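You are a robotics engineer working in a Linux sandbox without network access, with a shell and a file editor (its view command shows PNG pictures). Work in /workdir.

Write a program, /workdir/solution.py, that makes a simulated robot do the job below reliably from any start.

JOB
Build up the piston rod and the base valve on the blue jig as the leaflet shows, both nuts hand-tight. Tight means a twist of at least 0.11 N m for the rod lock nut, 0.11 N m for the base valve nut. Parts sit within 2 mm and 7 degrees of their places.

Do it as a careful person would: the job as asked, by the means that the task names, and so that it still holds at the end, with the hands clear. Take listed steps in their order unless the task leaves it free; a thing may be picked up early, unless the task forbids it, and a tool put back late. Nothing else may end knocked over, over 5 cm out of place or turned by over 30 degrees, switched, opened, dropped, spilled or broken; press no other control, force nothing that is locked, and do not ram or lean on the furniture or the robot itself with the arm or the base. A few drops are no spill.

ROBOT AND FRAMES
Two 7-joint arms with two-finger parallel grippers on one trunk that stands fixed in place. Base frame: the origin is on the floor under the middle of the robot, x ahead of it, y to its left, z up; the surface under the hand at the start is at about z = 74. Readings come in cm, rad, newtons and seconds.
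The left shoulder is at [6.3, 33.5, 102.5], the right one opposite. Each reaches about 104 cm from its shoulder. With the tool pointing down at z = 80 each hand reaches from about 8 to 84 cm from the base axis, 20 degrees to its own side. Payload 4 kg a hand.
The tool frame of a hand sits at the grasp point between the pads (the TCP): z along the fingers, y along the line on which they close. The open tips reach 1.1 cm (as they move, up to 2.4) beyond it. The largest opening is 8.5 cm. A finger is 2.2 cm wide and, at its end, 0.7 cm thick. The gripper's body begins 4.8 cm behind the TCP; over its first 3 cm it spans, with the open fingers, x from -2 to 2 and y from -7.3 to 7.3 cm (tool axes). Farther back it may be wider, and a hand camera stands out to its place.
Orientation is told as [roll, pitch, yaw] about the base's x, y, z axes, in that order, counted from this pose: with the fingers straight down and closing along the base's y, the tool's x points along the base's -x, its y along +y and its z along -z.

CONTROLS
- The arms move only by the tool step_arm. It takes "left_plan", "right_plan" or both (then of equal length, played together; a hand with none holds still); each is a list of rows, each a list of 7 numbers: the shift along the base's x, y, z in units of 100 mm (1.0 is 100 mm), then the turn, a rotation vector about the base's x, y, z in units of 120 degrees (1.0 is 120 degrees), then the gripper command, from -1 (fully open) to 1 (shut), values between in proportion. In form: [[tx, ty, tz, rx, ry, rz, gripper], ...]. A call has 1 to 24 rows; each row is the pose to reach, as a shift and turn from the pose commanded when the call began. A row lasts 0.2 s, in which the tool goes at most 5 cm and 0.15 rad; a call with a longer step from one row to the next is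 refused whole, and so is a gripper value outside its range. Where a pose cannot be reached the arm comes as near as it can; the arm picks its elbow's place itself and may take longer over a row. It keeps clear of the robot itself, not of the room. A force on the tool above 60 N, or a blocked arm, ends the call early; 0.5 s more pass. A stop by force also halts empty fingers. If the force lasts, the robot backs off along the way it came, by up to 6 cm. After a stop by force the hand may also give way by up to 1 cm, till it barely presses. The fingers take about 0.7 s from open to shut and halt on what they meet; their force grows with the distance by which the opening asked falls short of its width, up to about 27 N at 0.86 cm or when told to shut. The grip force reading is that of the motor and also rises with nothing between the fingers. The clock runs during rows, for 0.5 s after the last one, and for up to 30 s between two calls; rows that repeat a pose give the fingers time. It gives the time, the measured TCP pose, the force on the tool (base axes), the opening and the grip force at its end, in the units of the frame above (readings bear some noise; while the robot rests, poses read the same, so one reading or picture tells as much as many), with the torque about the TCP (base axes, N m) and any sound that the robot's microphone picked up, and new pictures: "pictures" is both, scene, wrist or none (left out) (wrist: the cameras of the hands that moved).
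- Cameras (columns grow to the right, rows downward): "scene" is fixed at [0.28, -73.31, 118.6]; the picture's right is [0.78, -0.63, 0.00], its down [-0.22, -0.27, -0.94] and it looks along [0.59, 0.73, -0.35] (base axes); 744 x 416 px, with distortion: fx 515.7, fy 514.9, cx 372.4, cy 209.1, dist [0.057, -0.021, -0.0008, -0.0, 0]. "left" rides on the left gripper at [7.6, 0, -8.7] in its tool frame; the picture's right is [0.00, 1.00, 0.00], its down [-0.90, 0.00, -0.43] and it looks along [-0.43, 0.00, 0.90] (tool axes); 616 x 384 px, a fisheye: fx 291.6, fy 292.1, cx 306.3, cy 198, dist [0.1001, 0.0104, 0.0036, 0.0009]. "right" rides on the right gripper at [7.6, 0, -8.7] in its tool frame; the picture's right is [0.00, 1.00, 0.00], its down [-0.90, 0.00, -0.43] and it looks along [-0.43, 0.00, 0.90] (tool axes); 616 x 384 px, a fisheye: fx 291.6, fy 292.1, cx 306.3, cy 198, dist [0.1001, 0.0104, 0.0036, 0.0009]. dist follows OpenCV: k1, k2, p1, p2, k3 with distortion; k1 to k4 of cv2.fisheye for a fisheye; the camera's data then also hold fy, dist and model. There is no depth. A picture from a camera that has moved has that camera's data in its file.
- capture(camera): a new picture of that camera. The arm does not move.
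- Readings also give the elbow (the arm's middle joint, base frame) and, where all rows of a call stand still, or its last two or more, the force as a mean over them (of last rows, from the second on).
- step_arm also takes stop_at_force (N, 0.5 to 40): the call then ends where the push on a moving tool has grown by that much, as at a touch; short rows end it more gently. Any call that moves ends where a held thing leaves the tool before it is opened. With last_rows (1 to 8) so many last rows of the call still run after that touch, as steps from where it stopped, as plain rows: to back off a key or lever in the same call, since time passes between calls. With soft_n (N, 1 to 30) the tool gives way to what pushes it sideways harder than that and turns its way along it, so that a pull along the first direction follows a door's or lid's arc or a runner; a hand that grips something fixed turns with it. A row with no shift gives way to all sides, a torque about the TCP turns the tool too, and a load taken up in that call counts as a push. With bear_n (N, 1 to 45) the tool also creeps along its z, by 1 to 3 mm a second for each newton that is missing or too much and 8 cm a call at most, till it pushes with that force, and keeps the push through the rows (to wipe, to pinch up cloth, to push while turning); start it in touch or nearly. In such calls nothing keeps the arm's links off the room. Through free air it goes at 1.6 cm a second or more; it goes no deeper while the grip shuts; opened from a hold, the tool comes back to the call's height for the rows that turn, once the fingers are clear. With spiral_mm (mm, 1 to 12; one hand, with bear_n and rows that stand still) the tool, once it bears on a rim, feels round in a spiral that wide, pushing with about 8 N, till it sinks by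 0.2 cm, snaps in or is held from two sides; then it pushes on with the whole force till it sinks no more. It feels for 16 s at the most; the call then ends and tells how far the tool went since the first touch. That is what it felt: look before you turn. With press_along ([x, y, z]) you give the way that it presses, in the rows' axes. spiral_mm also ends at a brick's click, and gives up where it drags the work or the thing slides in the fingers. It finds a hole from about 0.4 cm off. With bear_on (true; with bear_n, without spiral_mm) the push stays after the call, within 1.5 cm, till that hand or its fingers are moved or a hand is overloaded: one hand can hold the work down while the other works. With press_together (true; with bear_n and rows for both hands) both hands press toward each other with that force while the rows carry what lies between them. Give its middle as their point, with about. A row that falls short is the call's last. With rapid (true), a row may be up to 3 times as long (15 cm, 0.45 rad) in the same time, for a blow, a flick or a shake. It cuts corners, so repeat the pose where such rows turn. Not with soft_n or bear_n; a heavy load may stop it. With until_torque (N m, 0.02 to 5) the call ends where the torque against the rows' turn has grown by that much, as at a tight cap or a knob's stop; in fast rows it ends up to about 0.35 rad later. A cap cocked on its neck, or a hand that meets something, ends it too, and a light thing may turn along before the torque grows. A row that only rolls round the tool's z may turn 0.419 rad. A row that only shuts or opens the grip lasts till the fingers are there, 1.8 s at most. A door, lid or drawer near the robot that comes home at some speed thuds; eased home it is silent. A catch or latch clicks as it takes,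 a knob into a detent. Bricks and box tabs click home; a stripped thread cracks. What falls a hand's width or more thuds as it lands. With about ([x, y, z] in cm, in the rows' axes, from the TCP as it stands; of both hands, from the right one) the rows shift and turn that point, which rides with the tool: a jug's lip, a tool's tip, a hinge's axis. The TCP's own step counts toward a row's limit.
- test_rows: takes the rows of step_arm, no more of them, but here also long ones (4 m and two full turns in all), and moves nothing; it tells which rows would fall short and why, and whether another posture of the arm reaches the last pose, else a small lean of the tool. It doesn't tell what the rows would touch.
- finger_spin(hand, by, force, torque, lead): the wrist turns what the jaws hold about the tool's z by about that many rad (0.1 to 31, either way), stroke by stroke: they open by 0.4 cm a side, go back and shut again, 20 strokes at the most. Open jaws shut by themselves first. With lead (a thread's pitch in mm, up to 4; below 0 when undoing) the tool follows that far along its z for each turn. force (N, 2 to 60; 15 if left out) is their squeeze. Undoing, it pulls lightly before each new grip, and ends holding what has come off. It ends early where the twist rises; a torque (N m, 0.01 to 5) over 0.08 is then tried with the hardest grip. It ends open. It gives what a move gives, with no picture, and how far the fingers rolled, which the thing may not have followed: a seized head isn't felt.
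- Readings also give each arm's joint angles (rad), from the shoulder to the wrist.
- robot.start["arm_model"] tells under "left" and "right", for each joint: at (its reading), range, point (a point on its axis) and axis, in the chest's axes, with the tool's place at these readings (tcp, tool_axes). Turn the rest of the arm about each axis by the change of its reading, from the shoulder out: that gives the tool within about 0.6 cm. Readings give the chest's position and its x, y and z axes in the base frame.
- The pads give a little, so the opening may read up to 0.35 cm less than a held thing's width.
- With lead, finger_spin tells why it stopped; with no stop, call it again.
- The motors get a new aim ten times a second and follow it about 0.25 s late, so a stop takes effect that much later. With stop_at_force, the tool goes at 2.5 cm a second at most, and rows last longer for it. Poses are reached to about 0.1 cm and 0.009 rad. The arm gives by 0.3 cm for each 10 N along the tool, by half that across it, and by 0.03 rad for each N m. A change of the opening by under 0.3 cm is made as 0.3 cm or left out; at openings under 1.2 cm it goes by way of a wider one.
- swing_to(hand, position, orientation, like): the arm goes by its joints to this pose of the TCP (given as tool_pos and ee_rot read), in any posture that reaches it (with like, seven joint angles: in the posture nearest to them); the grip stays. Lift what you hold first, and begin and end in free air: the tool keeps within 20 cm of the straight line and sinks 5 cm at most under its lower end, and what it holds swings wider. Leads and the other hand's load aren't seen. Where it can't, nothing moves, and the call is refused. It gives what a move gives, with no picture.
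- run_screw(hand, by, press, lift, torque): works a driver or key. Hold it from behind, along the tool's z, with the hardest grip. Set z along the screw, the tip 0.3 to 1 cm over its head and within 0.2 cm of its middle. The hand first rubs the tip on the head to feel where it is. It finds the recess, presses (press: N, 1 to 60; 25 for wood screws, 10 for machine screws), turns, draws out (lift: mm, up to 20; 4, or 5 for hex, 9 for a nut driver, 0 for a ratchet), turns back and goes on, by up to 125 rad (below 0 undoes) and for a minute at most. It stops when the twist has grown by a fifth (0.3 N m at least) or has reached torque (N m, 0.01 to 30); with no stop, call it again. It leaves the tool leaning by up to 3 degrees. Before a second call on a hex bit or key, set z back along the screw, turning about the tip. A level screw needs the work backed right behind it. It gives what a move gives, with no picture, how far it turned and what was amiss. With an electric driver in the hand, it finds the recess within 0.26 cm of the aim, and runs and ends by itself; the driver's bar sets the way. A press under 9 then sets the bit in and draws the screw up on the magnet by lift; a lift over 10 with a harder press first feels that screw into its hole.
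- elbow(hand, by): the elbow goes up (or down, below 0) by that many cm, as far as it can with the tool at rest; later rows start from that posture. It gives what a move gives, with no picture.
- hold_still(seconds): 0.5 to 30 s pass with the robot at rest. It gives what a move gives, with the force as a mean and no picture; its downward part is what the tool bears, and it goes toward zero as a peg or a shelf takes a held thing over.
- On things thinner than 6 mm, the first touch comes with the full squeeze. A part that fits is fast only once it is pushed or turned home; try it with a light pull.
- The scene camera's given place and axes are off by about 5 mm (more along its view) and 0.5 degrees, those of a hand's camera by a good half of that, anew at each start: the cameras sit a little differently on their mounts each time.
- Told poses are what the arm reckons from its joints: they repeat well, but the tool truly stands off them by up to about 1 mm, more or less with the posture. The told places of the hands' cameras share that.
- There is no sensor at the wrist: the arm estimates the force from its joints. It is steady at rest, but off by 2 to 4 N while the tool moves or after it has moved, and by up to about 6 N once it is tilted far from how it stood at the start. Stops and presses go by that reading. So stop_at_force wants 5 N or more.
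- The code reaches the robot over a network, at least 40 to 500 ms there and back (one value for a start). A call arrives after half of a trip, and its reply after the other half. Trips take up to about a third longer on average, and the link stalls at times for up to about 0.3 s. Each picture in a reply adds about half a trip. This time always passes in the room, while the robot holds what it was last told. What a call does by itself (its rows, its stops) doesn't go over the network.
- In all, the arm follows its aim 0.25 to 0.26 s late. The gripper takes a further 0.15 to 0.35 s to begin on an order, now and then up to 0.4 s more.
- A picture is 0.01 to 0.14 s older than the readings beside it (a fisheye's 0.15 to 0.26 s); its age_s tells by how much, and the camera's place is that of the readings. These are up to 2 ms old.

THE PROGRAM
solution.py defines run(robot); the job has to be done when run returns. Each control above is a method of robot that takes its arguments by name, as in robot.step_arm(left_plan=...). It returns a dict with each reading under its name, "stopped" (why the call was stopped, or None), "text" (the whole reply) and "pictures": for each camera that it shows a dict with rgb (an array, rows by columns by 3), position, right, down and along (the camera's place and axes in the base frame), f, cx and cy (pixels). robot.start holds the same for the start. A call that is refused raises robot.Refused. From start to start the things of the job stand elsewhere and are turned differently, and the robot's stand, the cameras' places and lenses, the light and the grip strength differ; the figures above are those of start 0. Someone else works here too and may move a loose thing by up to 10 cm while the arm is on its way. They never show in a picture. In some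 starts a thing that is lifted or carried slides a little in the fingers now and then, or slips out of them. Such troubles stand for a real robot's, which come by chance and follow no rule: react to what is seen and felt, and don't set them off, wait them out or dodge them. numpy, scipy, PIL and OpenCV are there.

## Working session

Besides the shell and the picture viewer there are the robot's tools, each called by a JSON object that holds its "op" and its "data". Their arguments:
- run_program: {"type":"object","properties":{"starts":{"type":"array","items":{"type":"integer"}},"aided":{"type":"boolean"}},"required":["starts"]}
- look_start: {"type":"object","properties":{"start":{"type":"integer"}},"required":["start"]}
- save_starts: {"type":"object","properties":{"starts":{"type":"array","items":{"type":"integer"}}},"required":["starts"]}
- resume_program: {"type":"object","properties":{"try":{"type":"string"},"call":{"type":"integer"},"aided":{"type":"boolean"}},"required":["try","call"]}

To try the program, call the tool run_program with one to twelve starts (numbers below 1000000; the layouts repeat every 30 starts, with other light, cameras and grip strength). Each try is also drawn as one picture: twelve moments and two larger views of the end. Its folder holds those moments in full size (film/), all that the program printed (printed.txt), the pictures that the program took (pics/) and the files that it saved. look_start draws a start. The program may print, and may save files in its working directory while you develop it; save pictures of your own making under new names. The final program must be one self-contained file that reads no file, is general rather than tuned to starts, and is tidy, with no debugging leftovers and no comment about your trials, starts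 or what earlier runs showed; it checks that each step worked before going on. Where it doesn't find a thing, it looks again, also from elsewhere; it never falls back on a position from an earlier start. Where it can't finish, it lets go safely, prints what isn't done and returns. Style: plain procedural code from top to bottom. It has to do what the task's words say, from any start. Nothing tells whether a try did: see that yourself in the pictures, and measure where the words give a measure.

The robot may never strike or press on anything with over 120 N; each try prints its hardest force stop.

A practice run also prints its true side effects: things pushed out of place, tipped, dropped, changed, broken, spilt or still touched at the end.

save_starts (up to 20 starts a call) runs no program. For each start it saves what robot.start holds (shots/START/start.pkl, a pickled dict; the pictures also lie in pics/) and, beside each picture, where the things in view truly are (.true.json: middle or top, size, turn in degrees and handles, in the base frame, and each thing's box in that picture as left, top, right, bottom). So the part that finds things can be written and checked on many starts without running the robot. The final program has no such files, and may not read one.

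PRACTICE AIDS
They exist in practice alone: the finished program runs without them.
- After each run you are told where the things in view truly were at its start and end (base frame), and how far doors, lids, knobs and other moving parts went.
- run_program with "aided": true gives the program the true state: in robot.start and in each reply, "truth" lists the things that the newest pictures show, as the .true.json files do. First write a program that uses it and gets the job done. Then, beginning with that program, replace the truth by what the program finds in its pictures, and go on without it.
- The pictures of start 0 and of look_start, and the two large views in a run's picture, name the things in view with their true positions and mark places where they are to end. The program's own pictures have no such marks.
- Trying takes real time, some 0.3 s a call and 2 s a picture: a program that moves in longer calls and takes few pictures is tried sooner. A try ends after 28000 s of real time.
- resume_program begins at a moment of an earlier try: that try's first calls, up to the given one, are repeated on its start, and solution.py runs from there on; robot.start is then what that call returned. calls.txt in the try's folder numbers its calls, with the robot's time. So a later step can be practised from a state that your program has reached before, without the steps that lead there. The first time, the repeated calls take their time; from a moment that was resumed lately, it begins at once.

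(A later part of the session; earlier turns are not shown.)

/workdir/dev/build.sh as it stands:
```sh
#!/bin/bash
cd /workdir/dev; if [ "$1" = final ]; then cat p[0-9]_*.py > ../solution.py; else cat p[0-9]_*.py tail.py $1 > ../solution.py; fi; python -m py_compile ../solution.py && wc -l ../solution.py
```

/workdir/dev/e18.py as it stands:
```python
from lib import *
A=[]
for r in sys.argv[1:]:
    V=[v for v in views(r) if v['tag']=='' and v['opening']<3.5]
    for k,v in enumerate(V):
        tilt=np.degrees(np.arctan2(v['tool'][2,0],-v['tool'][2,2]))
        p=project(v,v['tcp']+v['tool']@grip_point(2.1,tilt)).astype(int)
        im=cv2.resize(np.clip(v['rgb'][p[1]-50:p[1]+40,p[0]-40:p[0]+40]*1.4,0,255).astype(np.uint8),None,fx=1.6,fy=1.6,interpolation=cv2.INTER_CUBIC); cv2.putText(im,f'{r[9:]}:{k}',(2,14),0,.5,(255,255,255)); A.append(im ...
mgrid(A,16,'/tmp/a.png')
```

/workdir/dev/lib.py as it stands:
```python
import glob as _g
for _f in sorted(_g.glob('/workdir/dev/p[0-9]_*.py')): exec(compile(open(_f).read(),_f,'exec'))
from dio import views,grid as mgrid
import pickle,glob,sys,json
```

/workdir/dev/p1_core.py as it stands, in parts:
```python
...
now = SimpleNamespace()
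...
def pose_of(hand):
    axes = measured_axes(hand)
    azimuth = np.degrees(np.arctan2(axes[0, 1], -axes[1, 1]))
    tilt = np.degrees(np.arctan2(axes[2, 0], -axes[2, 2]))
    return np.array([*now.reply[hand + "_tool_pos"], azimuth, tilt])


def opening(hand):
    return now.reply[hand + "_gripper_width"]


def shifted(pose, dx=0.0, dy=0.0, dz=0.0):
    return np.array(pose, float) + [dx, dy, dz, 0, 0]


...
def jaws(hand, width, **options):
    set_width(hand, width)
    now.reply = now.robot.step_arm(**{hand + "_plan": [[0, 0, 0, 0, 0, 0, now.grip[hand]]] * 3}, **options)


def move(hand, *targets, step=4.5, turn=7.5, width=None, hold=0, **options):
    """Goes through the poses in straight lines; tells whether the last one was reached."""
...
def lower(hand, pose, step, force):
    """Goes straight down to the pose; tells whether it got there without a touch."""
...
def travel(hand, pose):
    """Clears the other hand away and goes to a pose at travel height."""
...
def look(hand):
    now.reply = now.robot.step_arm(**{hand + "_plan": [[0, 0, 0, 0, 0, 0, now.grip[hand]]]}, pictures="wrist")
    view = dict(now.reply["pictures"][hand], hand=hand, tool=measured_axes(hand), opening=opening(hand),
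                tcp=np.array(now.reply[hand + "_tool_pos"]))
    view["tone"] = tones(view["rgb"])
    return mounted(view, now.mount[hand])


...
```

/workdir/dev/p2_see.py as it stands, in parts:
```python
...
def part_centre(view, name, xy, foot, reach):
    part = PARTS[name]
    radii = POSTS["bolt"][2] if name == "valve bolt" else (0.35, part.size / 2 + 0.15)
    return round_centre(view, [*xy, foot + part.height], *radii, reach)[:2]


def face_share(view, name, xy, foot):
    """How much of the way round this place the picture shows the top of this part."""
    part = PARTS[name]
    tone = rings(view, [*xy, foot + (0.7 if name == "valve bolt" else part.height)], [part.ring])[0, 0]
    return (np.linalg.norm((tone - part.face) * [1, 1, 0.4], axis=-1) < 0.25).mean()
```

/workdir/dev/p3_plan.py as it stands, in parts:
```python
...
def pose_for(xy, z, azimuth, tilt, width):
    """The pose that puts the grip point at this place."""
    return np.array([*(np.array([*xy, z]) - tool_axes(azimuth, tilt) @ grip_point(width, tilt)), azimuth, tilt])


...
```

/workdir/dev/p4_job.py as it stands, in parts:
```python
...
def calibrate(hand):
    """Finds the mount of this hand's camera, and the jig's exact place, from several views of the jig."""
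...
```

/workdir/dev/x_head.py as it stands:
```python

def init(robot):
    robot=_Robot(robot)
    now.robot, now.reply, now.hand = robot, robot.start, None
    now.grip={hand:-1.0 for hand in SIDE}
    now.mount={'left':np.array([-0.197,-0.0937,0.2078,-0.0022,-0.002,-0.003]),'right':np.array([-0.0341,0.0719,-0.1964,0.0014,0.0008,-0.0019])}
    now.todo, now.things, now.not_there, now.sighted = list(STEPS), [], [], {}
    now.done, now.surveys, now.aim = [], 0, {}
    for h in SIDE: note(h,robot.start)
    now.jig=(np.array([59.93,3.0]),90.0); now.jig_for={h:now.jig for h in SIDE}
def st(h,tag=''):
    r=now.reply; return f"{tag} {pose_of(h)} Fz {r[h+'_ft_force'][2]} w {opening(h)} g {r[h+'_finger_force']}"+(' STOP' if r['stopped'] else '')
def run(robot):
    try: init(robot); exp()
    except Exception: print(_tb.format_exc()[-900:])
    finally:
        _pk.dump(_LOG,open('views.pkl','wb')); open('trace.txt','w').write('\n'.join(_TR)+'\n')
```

View /tmp/a.png

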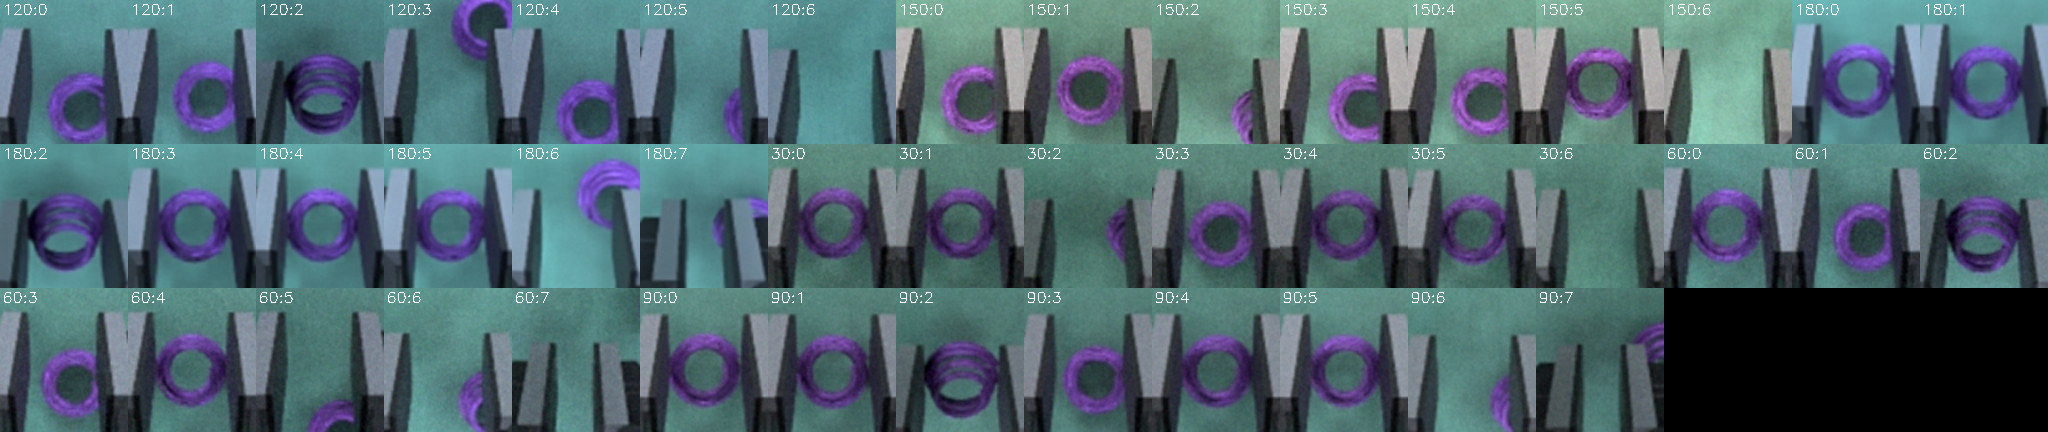

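```bash
cd /workdir/dev
cat x_head.py > x4.py; cat >> x4.py <<'E'
def exp():
    h='right'; xy=np.array([41.94,8.36]); n='cone spring'; out=[]
    now.mount[h]=np.zeros(6); calibrate(h)
    travel(h,pose_for(xy,104,40,38,2)); G=lambda: now.reply[h+'_finger_force']
    for t,w,gg in ((0,1.95,1.5),(0,1.95,2.5),(0,2.05,2),(0,1.7,2.5),(0,1.85,6),(38,1.95,2),(0,1.9,2),(0,1.8,4)):
        move(h,pose_for(xy,79.5,40,38,2),width=5,hold=1); v=look(h); xy=part_centre(v,n,xy,74,2.4)
        if face_share(v,n,xy,74)<.7: out.append(f'lost {xy}'); break
        q=pose_for(xy,73.92,40,t,2.2); z=(2.15-w)/.65+.2
        move(h,shifted(q,dz=3),width=w,hold=4); move(h,shifted(q,dz=z),step=.3); a=''
        while z>0.03 and G()<gg:
            z-=.05; lower(h,shifted(q,dz=z),.05,12); a+=f' {pose_of(h)[2]-q[2]:.2f}/{opening(h):.2f}/{G()}'
        u=shifted(q,dz=2.5); move(h,u,step=.3,hold=4); b=f"up {opening(h)}/{G()}"
        for k in range(2):
            move(h,shifted(u,3,0,0),shifted(u,0,0,2),shifted(u,0,3,0),u,hold=20); b+=f" {opening(h)}/{G()}"
        look(h)
        lower(h,shifted(q,dz=z+.1),.2,6); jaws(h,3.1); move(h,shifted(q,dz=3))
        out.append(f't{t} w{w} g{gg} |{" ".join(a.split()[-4:])} | {b}')
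    open('o1.txt','w').write('\n'.join(out)+'\n')
E
./build.sh x4.py
```

```text
1016 ../solution.py
```

{"op": "run_program", "data": {"starts": [120,150,60,210], "aided": true}}

```text
start 120: the program ran to its end; ended at 376 s after 176 calls; force stops 0; side effects: none; picture: runs/025_start120/film.png
truly, at the start (base frame, cm): foam buffer middle [70.5, 10.7, 75.3], turned 53.0 degrees; striker cap middle [56.3, 27.4, 74.5], turned 1.0 degrees; rod seal middle [47.4, 29.1, 74.4], turned 149.0 degrees; guide bush middle [49.7, 15.7, 75.0], turned -166.0 degrees; rebound bumper middle [48.7, 0.0, 74.5], turned 120.0 degrees; top-out spring middle [73.3, -8.9, 75.3], turned -150.0 degrees; spring collar middle [74.1, 19.4, 74.4], turned 91.0 degrees; stop plate middle [65.6, -28.8, 76.1], turned -86.0 degrees; small valve disc middle [64.9, -17.7, 76.0], turned -86.0 degrees; large valve disc middle [70.5, -17.3, 76.0], turned -86.0 degrees; banded piston middle [51.7, -25.6, 74.7], turned -132.0 degrees; large valve disc middle [70.8, -22.9, 76.0], turned -86.0 degrees; small valve disc middle [65.2, -23.3, 76.0], turned -86.0 degrees; spacer sleeve middle [55.2, -15.2, 74.5], turned 101.0 degrees; valve body middle [43.3, -32.6, 74.5], turned -36.0 degrees; large valve disc middle [71.2, -28.5, 76.0], turned -86.0 degrees
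truly, at the end (base frame, cm): foam buffer middle [70.5, 10.7, 75.3], turned 53.0 degrees; striker cap middle [56.3, 27.4, 74.5], turned 1.0 degrees; rod seal middle [47.4, 29.1, 74.4], turned 149.0 degrees; guide bush middle [49.7, 15.7, 75.0], turned -166.0 degrees; rebound bumper middle [48.7, 0.0, 74.5], turned 120.0 degrees; top-out spring middle [73.3, -8.9, 75.3], turned -150.0 degrees; spring collar middle [74.1, 19.4, 74.4], turned 91.0 degrees; stop plate middle [65.6, -28.8, 76.1], turned -86.0 degrees; small valve disc middle [64.9, -17.7, 76.0], turned -86.0 degrees; large valve disc middle [70.5, -17.3, 76.0], turned -86.0 degrees; banded piston middle [51.7, -25.6, 74.7], turned -132.0 degrees; large valve disc middle [70.8, -22.9, 76.0], turned -86.0 degrees; small valve disc middle [65.2, -23.3, 76.0], turned -86.0 degrees; spacer sleeve middle [55.2, -15.2, 74.5], turned 101.0 degrees; valve body middle [43.3, -32.6, 74.5], turned -36.0 degrees; large valve disc middle [71.2, -28.5, 76.0], turned -86.0 degrees

start 150: the program ran to its end; ended at 381 s after 180 calls; force stops 0; side effects: none; picture: runs/025_start150/film.png
truly, at the start (base frame, cm): foam buffer middle [70.5, 10.7, 75.3], turned 53.0 degrees; striker cap middle [56.3, 27.4, 74.5], turned 1.0 degrees; rod seal middle [47.4, 29.1, 74.4], turned 149.0 degrees; guide bush middle [49.7, 15.7, 75.0], turned -166.0 degrees; rebound bumper middle [48.7, 0.0, 74.5], turned 120.0 degrees; top-out spring middle [73.3, -8.8, 75.3], turned -150.0 degrees; spring collar middle [74.1, 19.4, 74.4], turned 91.0 degrees; stop plate middle [65.6, -28.8, 76.1], turned -86.0 degrees; small valve disc middle [64.9, -17.6, 76.0], turned -86.0 degrees; large valve disc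 middle [70.5, -17.3, 76.0], turned -86.0 degrees; banded piston middle [51.7, -25.6, 74.7], turned -132.0 degrees; large valve disc middle [70.8, -22.9, 76.0], turned -86.0 degrees; small valve disc middle [65.3, -23.2, 76.0], turned -86.0 degrees; spacer sleeve middle [55.2, -15.2, 74.5], turned 101.0 degrees; valve body middle [43.4, -32.6, 74.5], turned -36.0 degrees; large valve disc middle [71.2, -28.4, 76.0], turned -86.0 degrees
truly, at the end (base frame, cm): foam buffer middle [70.5, 10.7, 75.3], turned 53.0 degrees; striker cap middle [56.3, 27.4, 74.5], turned 1.0 degrees; rod seal middle [47.4, 29.1, 74.4], turned 149.0 degrees; guide bush middle [49.7, 15.7, 75.0], turned -166.0 degrees; rebound bumper middle [48.7, 0.0, 74.5], turned 120.0 degrees; top-out spring middle [73.3, -8.8, 75.3], turned -150.0 degrees; spring collar middle [74.1, 19.4, 74.4], turned 91.0 degrees; stop plate middle [65.6, -28.8, 76.1], turned -86.0 degrees; small valve disc middle [64.9, -17.6, 76.0], turned -86.0 degrees; large valve disc middle [70.5, -17.3, 76.0], turned -86.0 degrees; banded piston middle [51.7, -25.6, 74.7], turned -132.0 degrees; large valve disc middle [70.8, -22.9, 76.0], turned -86.0 degrees; small valve disc middle [65.3, -23.2, 76.0], turned -86.0 degrees; spacer sleeve middle [55.2, -15.2, 74.5], turned 101.0 degrees; valve body middle [43.4, -32.6, 74.5], turned -36.0 degrees; large valve disc middle [71.2, -28.4, 76.0], turned -86.0 degrees

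start 60: the program ran to its end; ended at 344 s after 163 calls; force stops 0; side effects: none; picture: runs/025_start60/film.png
truly, at the start (base frame, cm): foam buffer middle [70.5, 10.7, 75.3], turned 53.0 degrees; striker cap middle [56.3, 27.4, 74.5], turned 1.0 degrees; rod seal middle [47.4, 29.1, 74.4], turned 149.0 degrees; guide bush middle [49.7, 15.7, 75.0], turned -166.0 degrees; rebound bumper middle [48.7, 0.0, 74.5], turned 120.0 degrees; top-out spring middle [73.3, -8.9, 75.3], turned -150.0 degrees; spring collar middle [74.1, 19.4, 74.4], turned 91.0 degrees; stop plate middle [65.6, -28.8, 76.1], turned -86.0 degrees; small valve disc middle [64.9, -17.7, 76.0], turned -86.0 degrees; large valve disc middle [70.5, -17.3, 76.0], turned -86.0 degrees; banded piston middle [51.7, -25.6, 74.7], turned -132.0 degrees; large valve disc middle [70.8, -22.9, 76.0], turned -86.0 degrees; small valve disc middle [65.2, -23.3, 76.0], turned -86.0 degrees; spacer sleeve middle [55.2, -15.2, 74.5], turned 101.0 degrees; valve body middle [43.3, -32.6, 74.5], turned -36.0 degrees; large valve disc middle [71.2, -28.5, 76.0], turned -86.0 degrees
truly, at the end (base frame, cm): foam buffer middle [70.5, 10.7, 75.3], turned 53.0 degrees; striker cap middle [56.3, 27.4, 74.5], turned 1.0 degrees; rod seal middle [47.4, 29.1, 74.4], turned 149.0 degrees; guide bush middle [49.7, 15.7, 75.0], turned -166.0 degrees; rebound bumper middle [48.7, 0.0, 74.5], turned 120.0 degrees; top-out spring middle [73.3, -8.9, 75.3], turned -150.0 degrees; spring collar middle [74.1, 19.4, 74.4], turned 91.0 degrees; stop plate middle [65.6, -28.8, 76.1], turned -86.0 degrees; small valve disc middle [64.9, -17.7, 76.0], turned -86.0 degrees; large valve disc middle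 [70.5, -17.3, 76.0], turned -86.0 degrees; banded piston middle [51.7, -25.6, 74.7], turned -132.0 degrees; large valve disc middle [70.8, -22.9, 76.0], turned -86.0 degrees; small valve disc middle [65.2, -23.3, 76.0], turned -86.0 degrees; spacer sleeve middle [55.2, -15.2, 74.5], turned 101.0 degrees; valve body middle [43.3, -32.6, 74.5], turned -36.0 degrees; large valve disc middle [71.2, -28.5, 76.0], turned -86.0 degrees

start 210: the program ran to its end; ended at 320 s after 167 calls; force stops 0; side effects: none; picture: runs/025_start210/film.png
truly, at the start (base frame, cm): foam buffer middle [70.5, 10.7, 75.3], turned 53.0 degrees; striker cap middle [56.3, 27.4, 74.5], turned 1.0 degrees; rod seal middle [47.4, 29.1, 74.4], turned 149.0 degrees; guide bush middle [49.7, 15.7, 75.0], turned -166.0 degrees; rebound bumper middle [48.7, 0.0, 74.5], turned 120.0 degrees; top-out spring middle [73.3, -8.8, 75.3], turned -150.0 degrees; spring collar middle [74.1, 19.4, 74.4], turned 91.0 degrees; stop plate middle [65.6, -28.8, 76.1], turned -86.0 degrees; small valve disc middle [64.9, -17.6, 76.0], turned -86.0 degrees; large valve disc middle [70.5, -17.3, 76.0], turned -86.0 degrees; banded piston middle [51.7, -25.6, 74.7], turned -132.0 degrees; large valve disc middle [70.8, -22.9, 76.0], turned -86.0 degrees; small valve disc middle [65.3, -23.2, 76.0], turned -86.0 degrees; spacer sleeve middle [55.2, -15.2, 74.5], turned 101.0 degrees; valve body middle [43.4, -32.6, 74.5], turned -36.0 degrees; large valve disc middle [71.2, -28.4, 76.0], turned -86.0 degrees
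truly, at the end (base frame, cm): foam buffer middle [70.5, 10.7, 75.3], turned 53.0 degrees; striker cap middle [56.3, 27.4, 74.5], turned 1.0 degrees; rod seal middle [47.4, 29.1, 74.4], turned 149.0 degrees; guide bush middle [49.7, 15.7, 75.0], turned -166.0 degrees; rebound bumper middle [48.7, 0.0, 74.5], turned 120.0 degrees; top-out spring middle [73.3, -8.8, 75.3], turned -150.0 degrees; spring collar middle [74.1, 19.4, 74.4], turned 91.0 degrees; stop plate middle [65.6, -28.8, 76.1], turned -86.0 degrees; small valve disc middle [64.9, -17.6, 76.0], turned -86.0 degrees; large valve disc middle [70.5, -17.3, 76.0], turned -86.0 degrees; banded piston middle [51.7, -25.6, 74.7], turned -132.0 degrees; large valve disc middle [70.8, -22.9, 76.0], turned -86.0 degrees; small valve disc middle [65.3, -23.2, 76.0], turned -86.0 degrees; spacer sleeve middle [55.2, -15.2, 74.5], turned 101.0 degrees; valve body middle [43.4, -32.6, 74.5], turned -36.0 degrees; large valve disc middle [71.2, -28.4, 76.0], turned -86.0 degrees
```

```bash
cd /workdir/runs; tail -n 20 025_*/o1.txt; cat 025_*/printed.txt; cd ../dev; python3 e18.py $(cd ../runs; ls -d 025_*)
```

```text
==> 025_start120/o1.txt <==
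t0 w1.95 g1.5 |0.29/1.95/1.0 0.22/2.01/1.3 0.20/2.01/0.8 0.15/2.05/2.5 | up 2.05/2.4 2.05/1.8 2.05/2.3
t0 w1.95 g2.5 |0.24/1.95/1.5 0.22/1.95/1.3 0.12/2.01/2.3 0.10/2.05/2.2 | up 2.05/2.6 2.05/2.4 2.05/3.0
t0 w2.05 g2 |0.14/2.05/0.1 0.15/2.05/0.0 0.10/2.05/0.1 0.05/2.08/0.9 | up 2.08/1.2 2.08/1.2 2.08/0.8
t0 w1.7 g2.5 |0.59/1.72/1.1 0.55/1.75/1.9 0.55/1.75/2.2 0.51/1.82/2.5 | up 1.82/2.3 1.82/2.1 1.82/2.3
t0 w1.85 g6 |0.31/1.91/0.9 0.26/1.95/1.6 0.24/1.95/0.9 0.20/1.95/17.7 | up 1.88/0.0 1.88/0.0 1.88/0.1
t38 w1.95 g2 |0.29/1.91/0.4 0.23/1.95/0.9 0.18/2.01/1.9 0.14/2.05/2.2 | up 2.05/1.9 2.05/2.2 2.05/2.0
t0 w1.9 g2 |0.31/1.91/0.0 0.26/1.95/1.2 0.23/1.95/1.2 0.28/1.91/16.6 | up 1.91/0.1 1.91/0.1 1.91/0.1
t0 w1.8 g4 |0.41/1.85/1.6 0.38/1.88/2.6 0.36/1.88/2.4 0.27/1.91/17.9 | up 1.75/0.1 1.75/0.0 1.75/0.2

==> 025_start150/o1.txt <==
t0 w1.95 g1.5 |0.33/1.95/0.6 0.28/1.95/0.6 0.26/1.95/0.0 0.22/2.00/1.8 | up 2.0/1.4 2.0/1.3 2.0/1.3
t0 w1.95 g2.5 |0.20/2.00/0.9 0.17/2.03/0.8 0.10/2.03/1.5 0.08/2.08/1.0 | up 2.08/2.4 2.08/1.7 2.08/1.4
t0 w2.05 g2 |0.18/2.08/0.1 0.12/2.08/0.0 0.06/2.08/0.8 0.04/2.08/0.8 | up 2.08/0.4 2.08/0.1 2.08/0.8
t0 w1.7 g2.5 |0.56/1.77/1.6 0.55/1.79/1.4 0.48/1.85/2.2 0.44/1.85/3.2 | up 1.79/1.9 1.79/1.9 1.69/0.0
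t0 w1.85 g6 |0.23/1.95/1.6 0.18/2.00/2.2 0.13/2.03/2.5 0.10/2.03/2.9 | up 2.03/3.4 2.03/2.0 2.03/3.0
t38 w1.95 g2 |0.28/1.95/0.7 0.22/1.95/0.7 0.17/2.00/1.3 0.09/2.03/2.4 | up 1.95/1.1 1.95/0.8 1.95/0.5
t0 w1.9 g2 |0.33/1.92/0.7 0.26/1.95/1.6 0.25/1.95/1.7 0.22/2.00/2.3 | up 2.0/2.1 2.0/2.3 2.0/1.5
t0 w1.8 g4 |0.32/1.92/3.3 0.31/1.92/3.1 0.22/1.95/3.9 0.19/2.00/4.2 | up 1.92/2.6 1.92/2.7 1.92/2.5

==> 025_start210/o1.txt <==
t0 w1.95 g1.5 |0.41/1.92/0.0 0.37/1.96/0.5 0.33/1.96/1.3 0.27/2.00/1.7 | up 1.96/1.2 1.96/1.4 1.96/0.8
t0 w1.95 g2.5 |0.21/2.00/0.9 0.18/2.04/1.7 0.16/2.04/2.3 0.09/2.08/18.2 | up 1.88/0.0 1.88/0.0 1.88/0.1
t0 w2.05 g2 |0.10/2.08/0.1 0.10/2.08/0.4 0.09/2.08/0.2 0.07/2.08/0.7 | up 2.08/0.7 2.08/1.0 2.08/0.3
t0 w1.7 g2.5 |0.72/1.68/0.5 0.67/1.72/1.2 0.63/1.76/1.7 0.60/1.76/2.5 | up 1.76/1.7 1.76/1.8 1.76/2.1
t0 w1.85 g6 |0.32/1.92/2.5 0.29/1.96/2.7 0.29/1.96/2.7 0.25/2.00/18.6 | up 1.92/0.3 1.8/0.1 1.8/0.0
t38 w1.95 g2 |0.30/1.96/0.2 0.29/1.96/0.0 0.24/2.00/0.5 0.19/2.04/2.0 | up 2.04/1.2 2.04/1.2 2.04/1.6
t0 w1.9 g2 |0.31/1.96/1.2 0.30/1.96/0.9 0.25/1.96/1.3 0.19/2.00/17.9 | up 1.92/0.4 1.92/0.1 1.92/0.0
t0 w1.8 g4 |0.47/1.84/2.2 0.44/1.84/2.7 0.43/1.88/3.2 0.35/1.92/18.0 | up 2.2/0.1 1.8/0.0 1.8/0.0

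==> 025_start60/o1.txt <==
t0 w1.95 g1.5 |0.32/1.96/0.8 0.25/1.96/1.3 0.24/2.00/1.1 0.21/2.00/2.5 | up 2.0/2.4 2.0/2.6 2.0/2.3
t0 w1.95 g2.5 |0.34/1.93/0.8 0.29/1.96/1.3 0.27/1.96/2.0 0.20/2.00/3.8 | up 2.0/1.8 2.0/2.3 2.0/2.7
t0 w2.05 g2 |0.17/2.09/0.0 0.12/2.09/0.1 0.13/2.09/0.0 0.09/2.09/1.3 | up 2.09/0.6 2.09/0.8 2.09/0.9
t0 w1.7 g2.5 |0.68/1.73/1.0 0.66/1.73/0.8 0.62/1.76/1.9 0.58/1.80/2.5 | up 1.73/1.2 1.73/0.9 1.73/1.3
t0 w1.85 g6 |0.41/1.87/1.6 0.41/1.87/0.8 0.35/1.93/2.7 0.47/1.84/14.4 | up 1.84/0.2 1.84/0.0 1.84/0.1
t38 w1.95 g2 |0.40/1.93/0.0 0.33/1.96/1.0 0.28/2.00/1.7 0.24/2.00/2.2 | up 1.93/0.1 1.93/0.1 1.93/0.2
t0 w1.9 g2 |0.45/1.84/0.3 0.43/1.87/1.3 0.41/1.87/1.9 0.33/1.93/2.9 | up 1.93/2.6 1.93/2.3 1.93/2.4
t0 w1.8 g4 |0.45/1.87/0.8 0.40/1.87/2.0 0.35/1.93/3.0 0.36/1.93/18.3 | up 1.8/0.0 1.8/0.1 1.8/0.0
```

View /tmp/a.png

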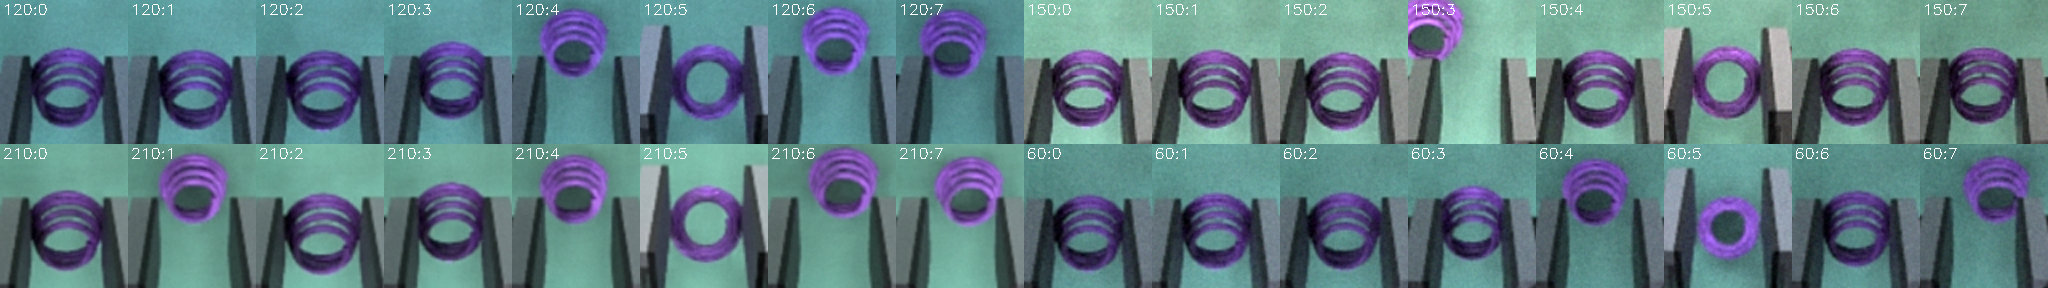

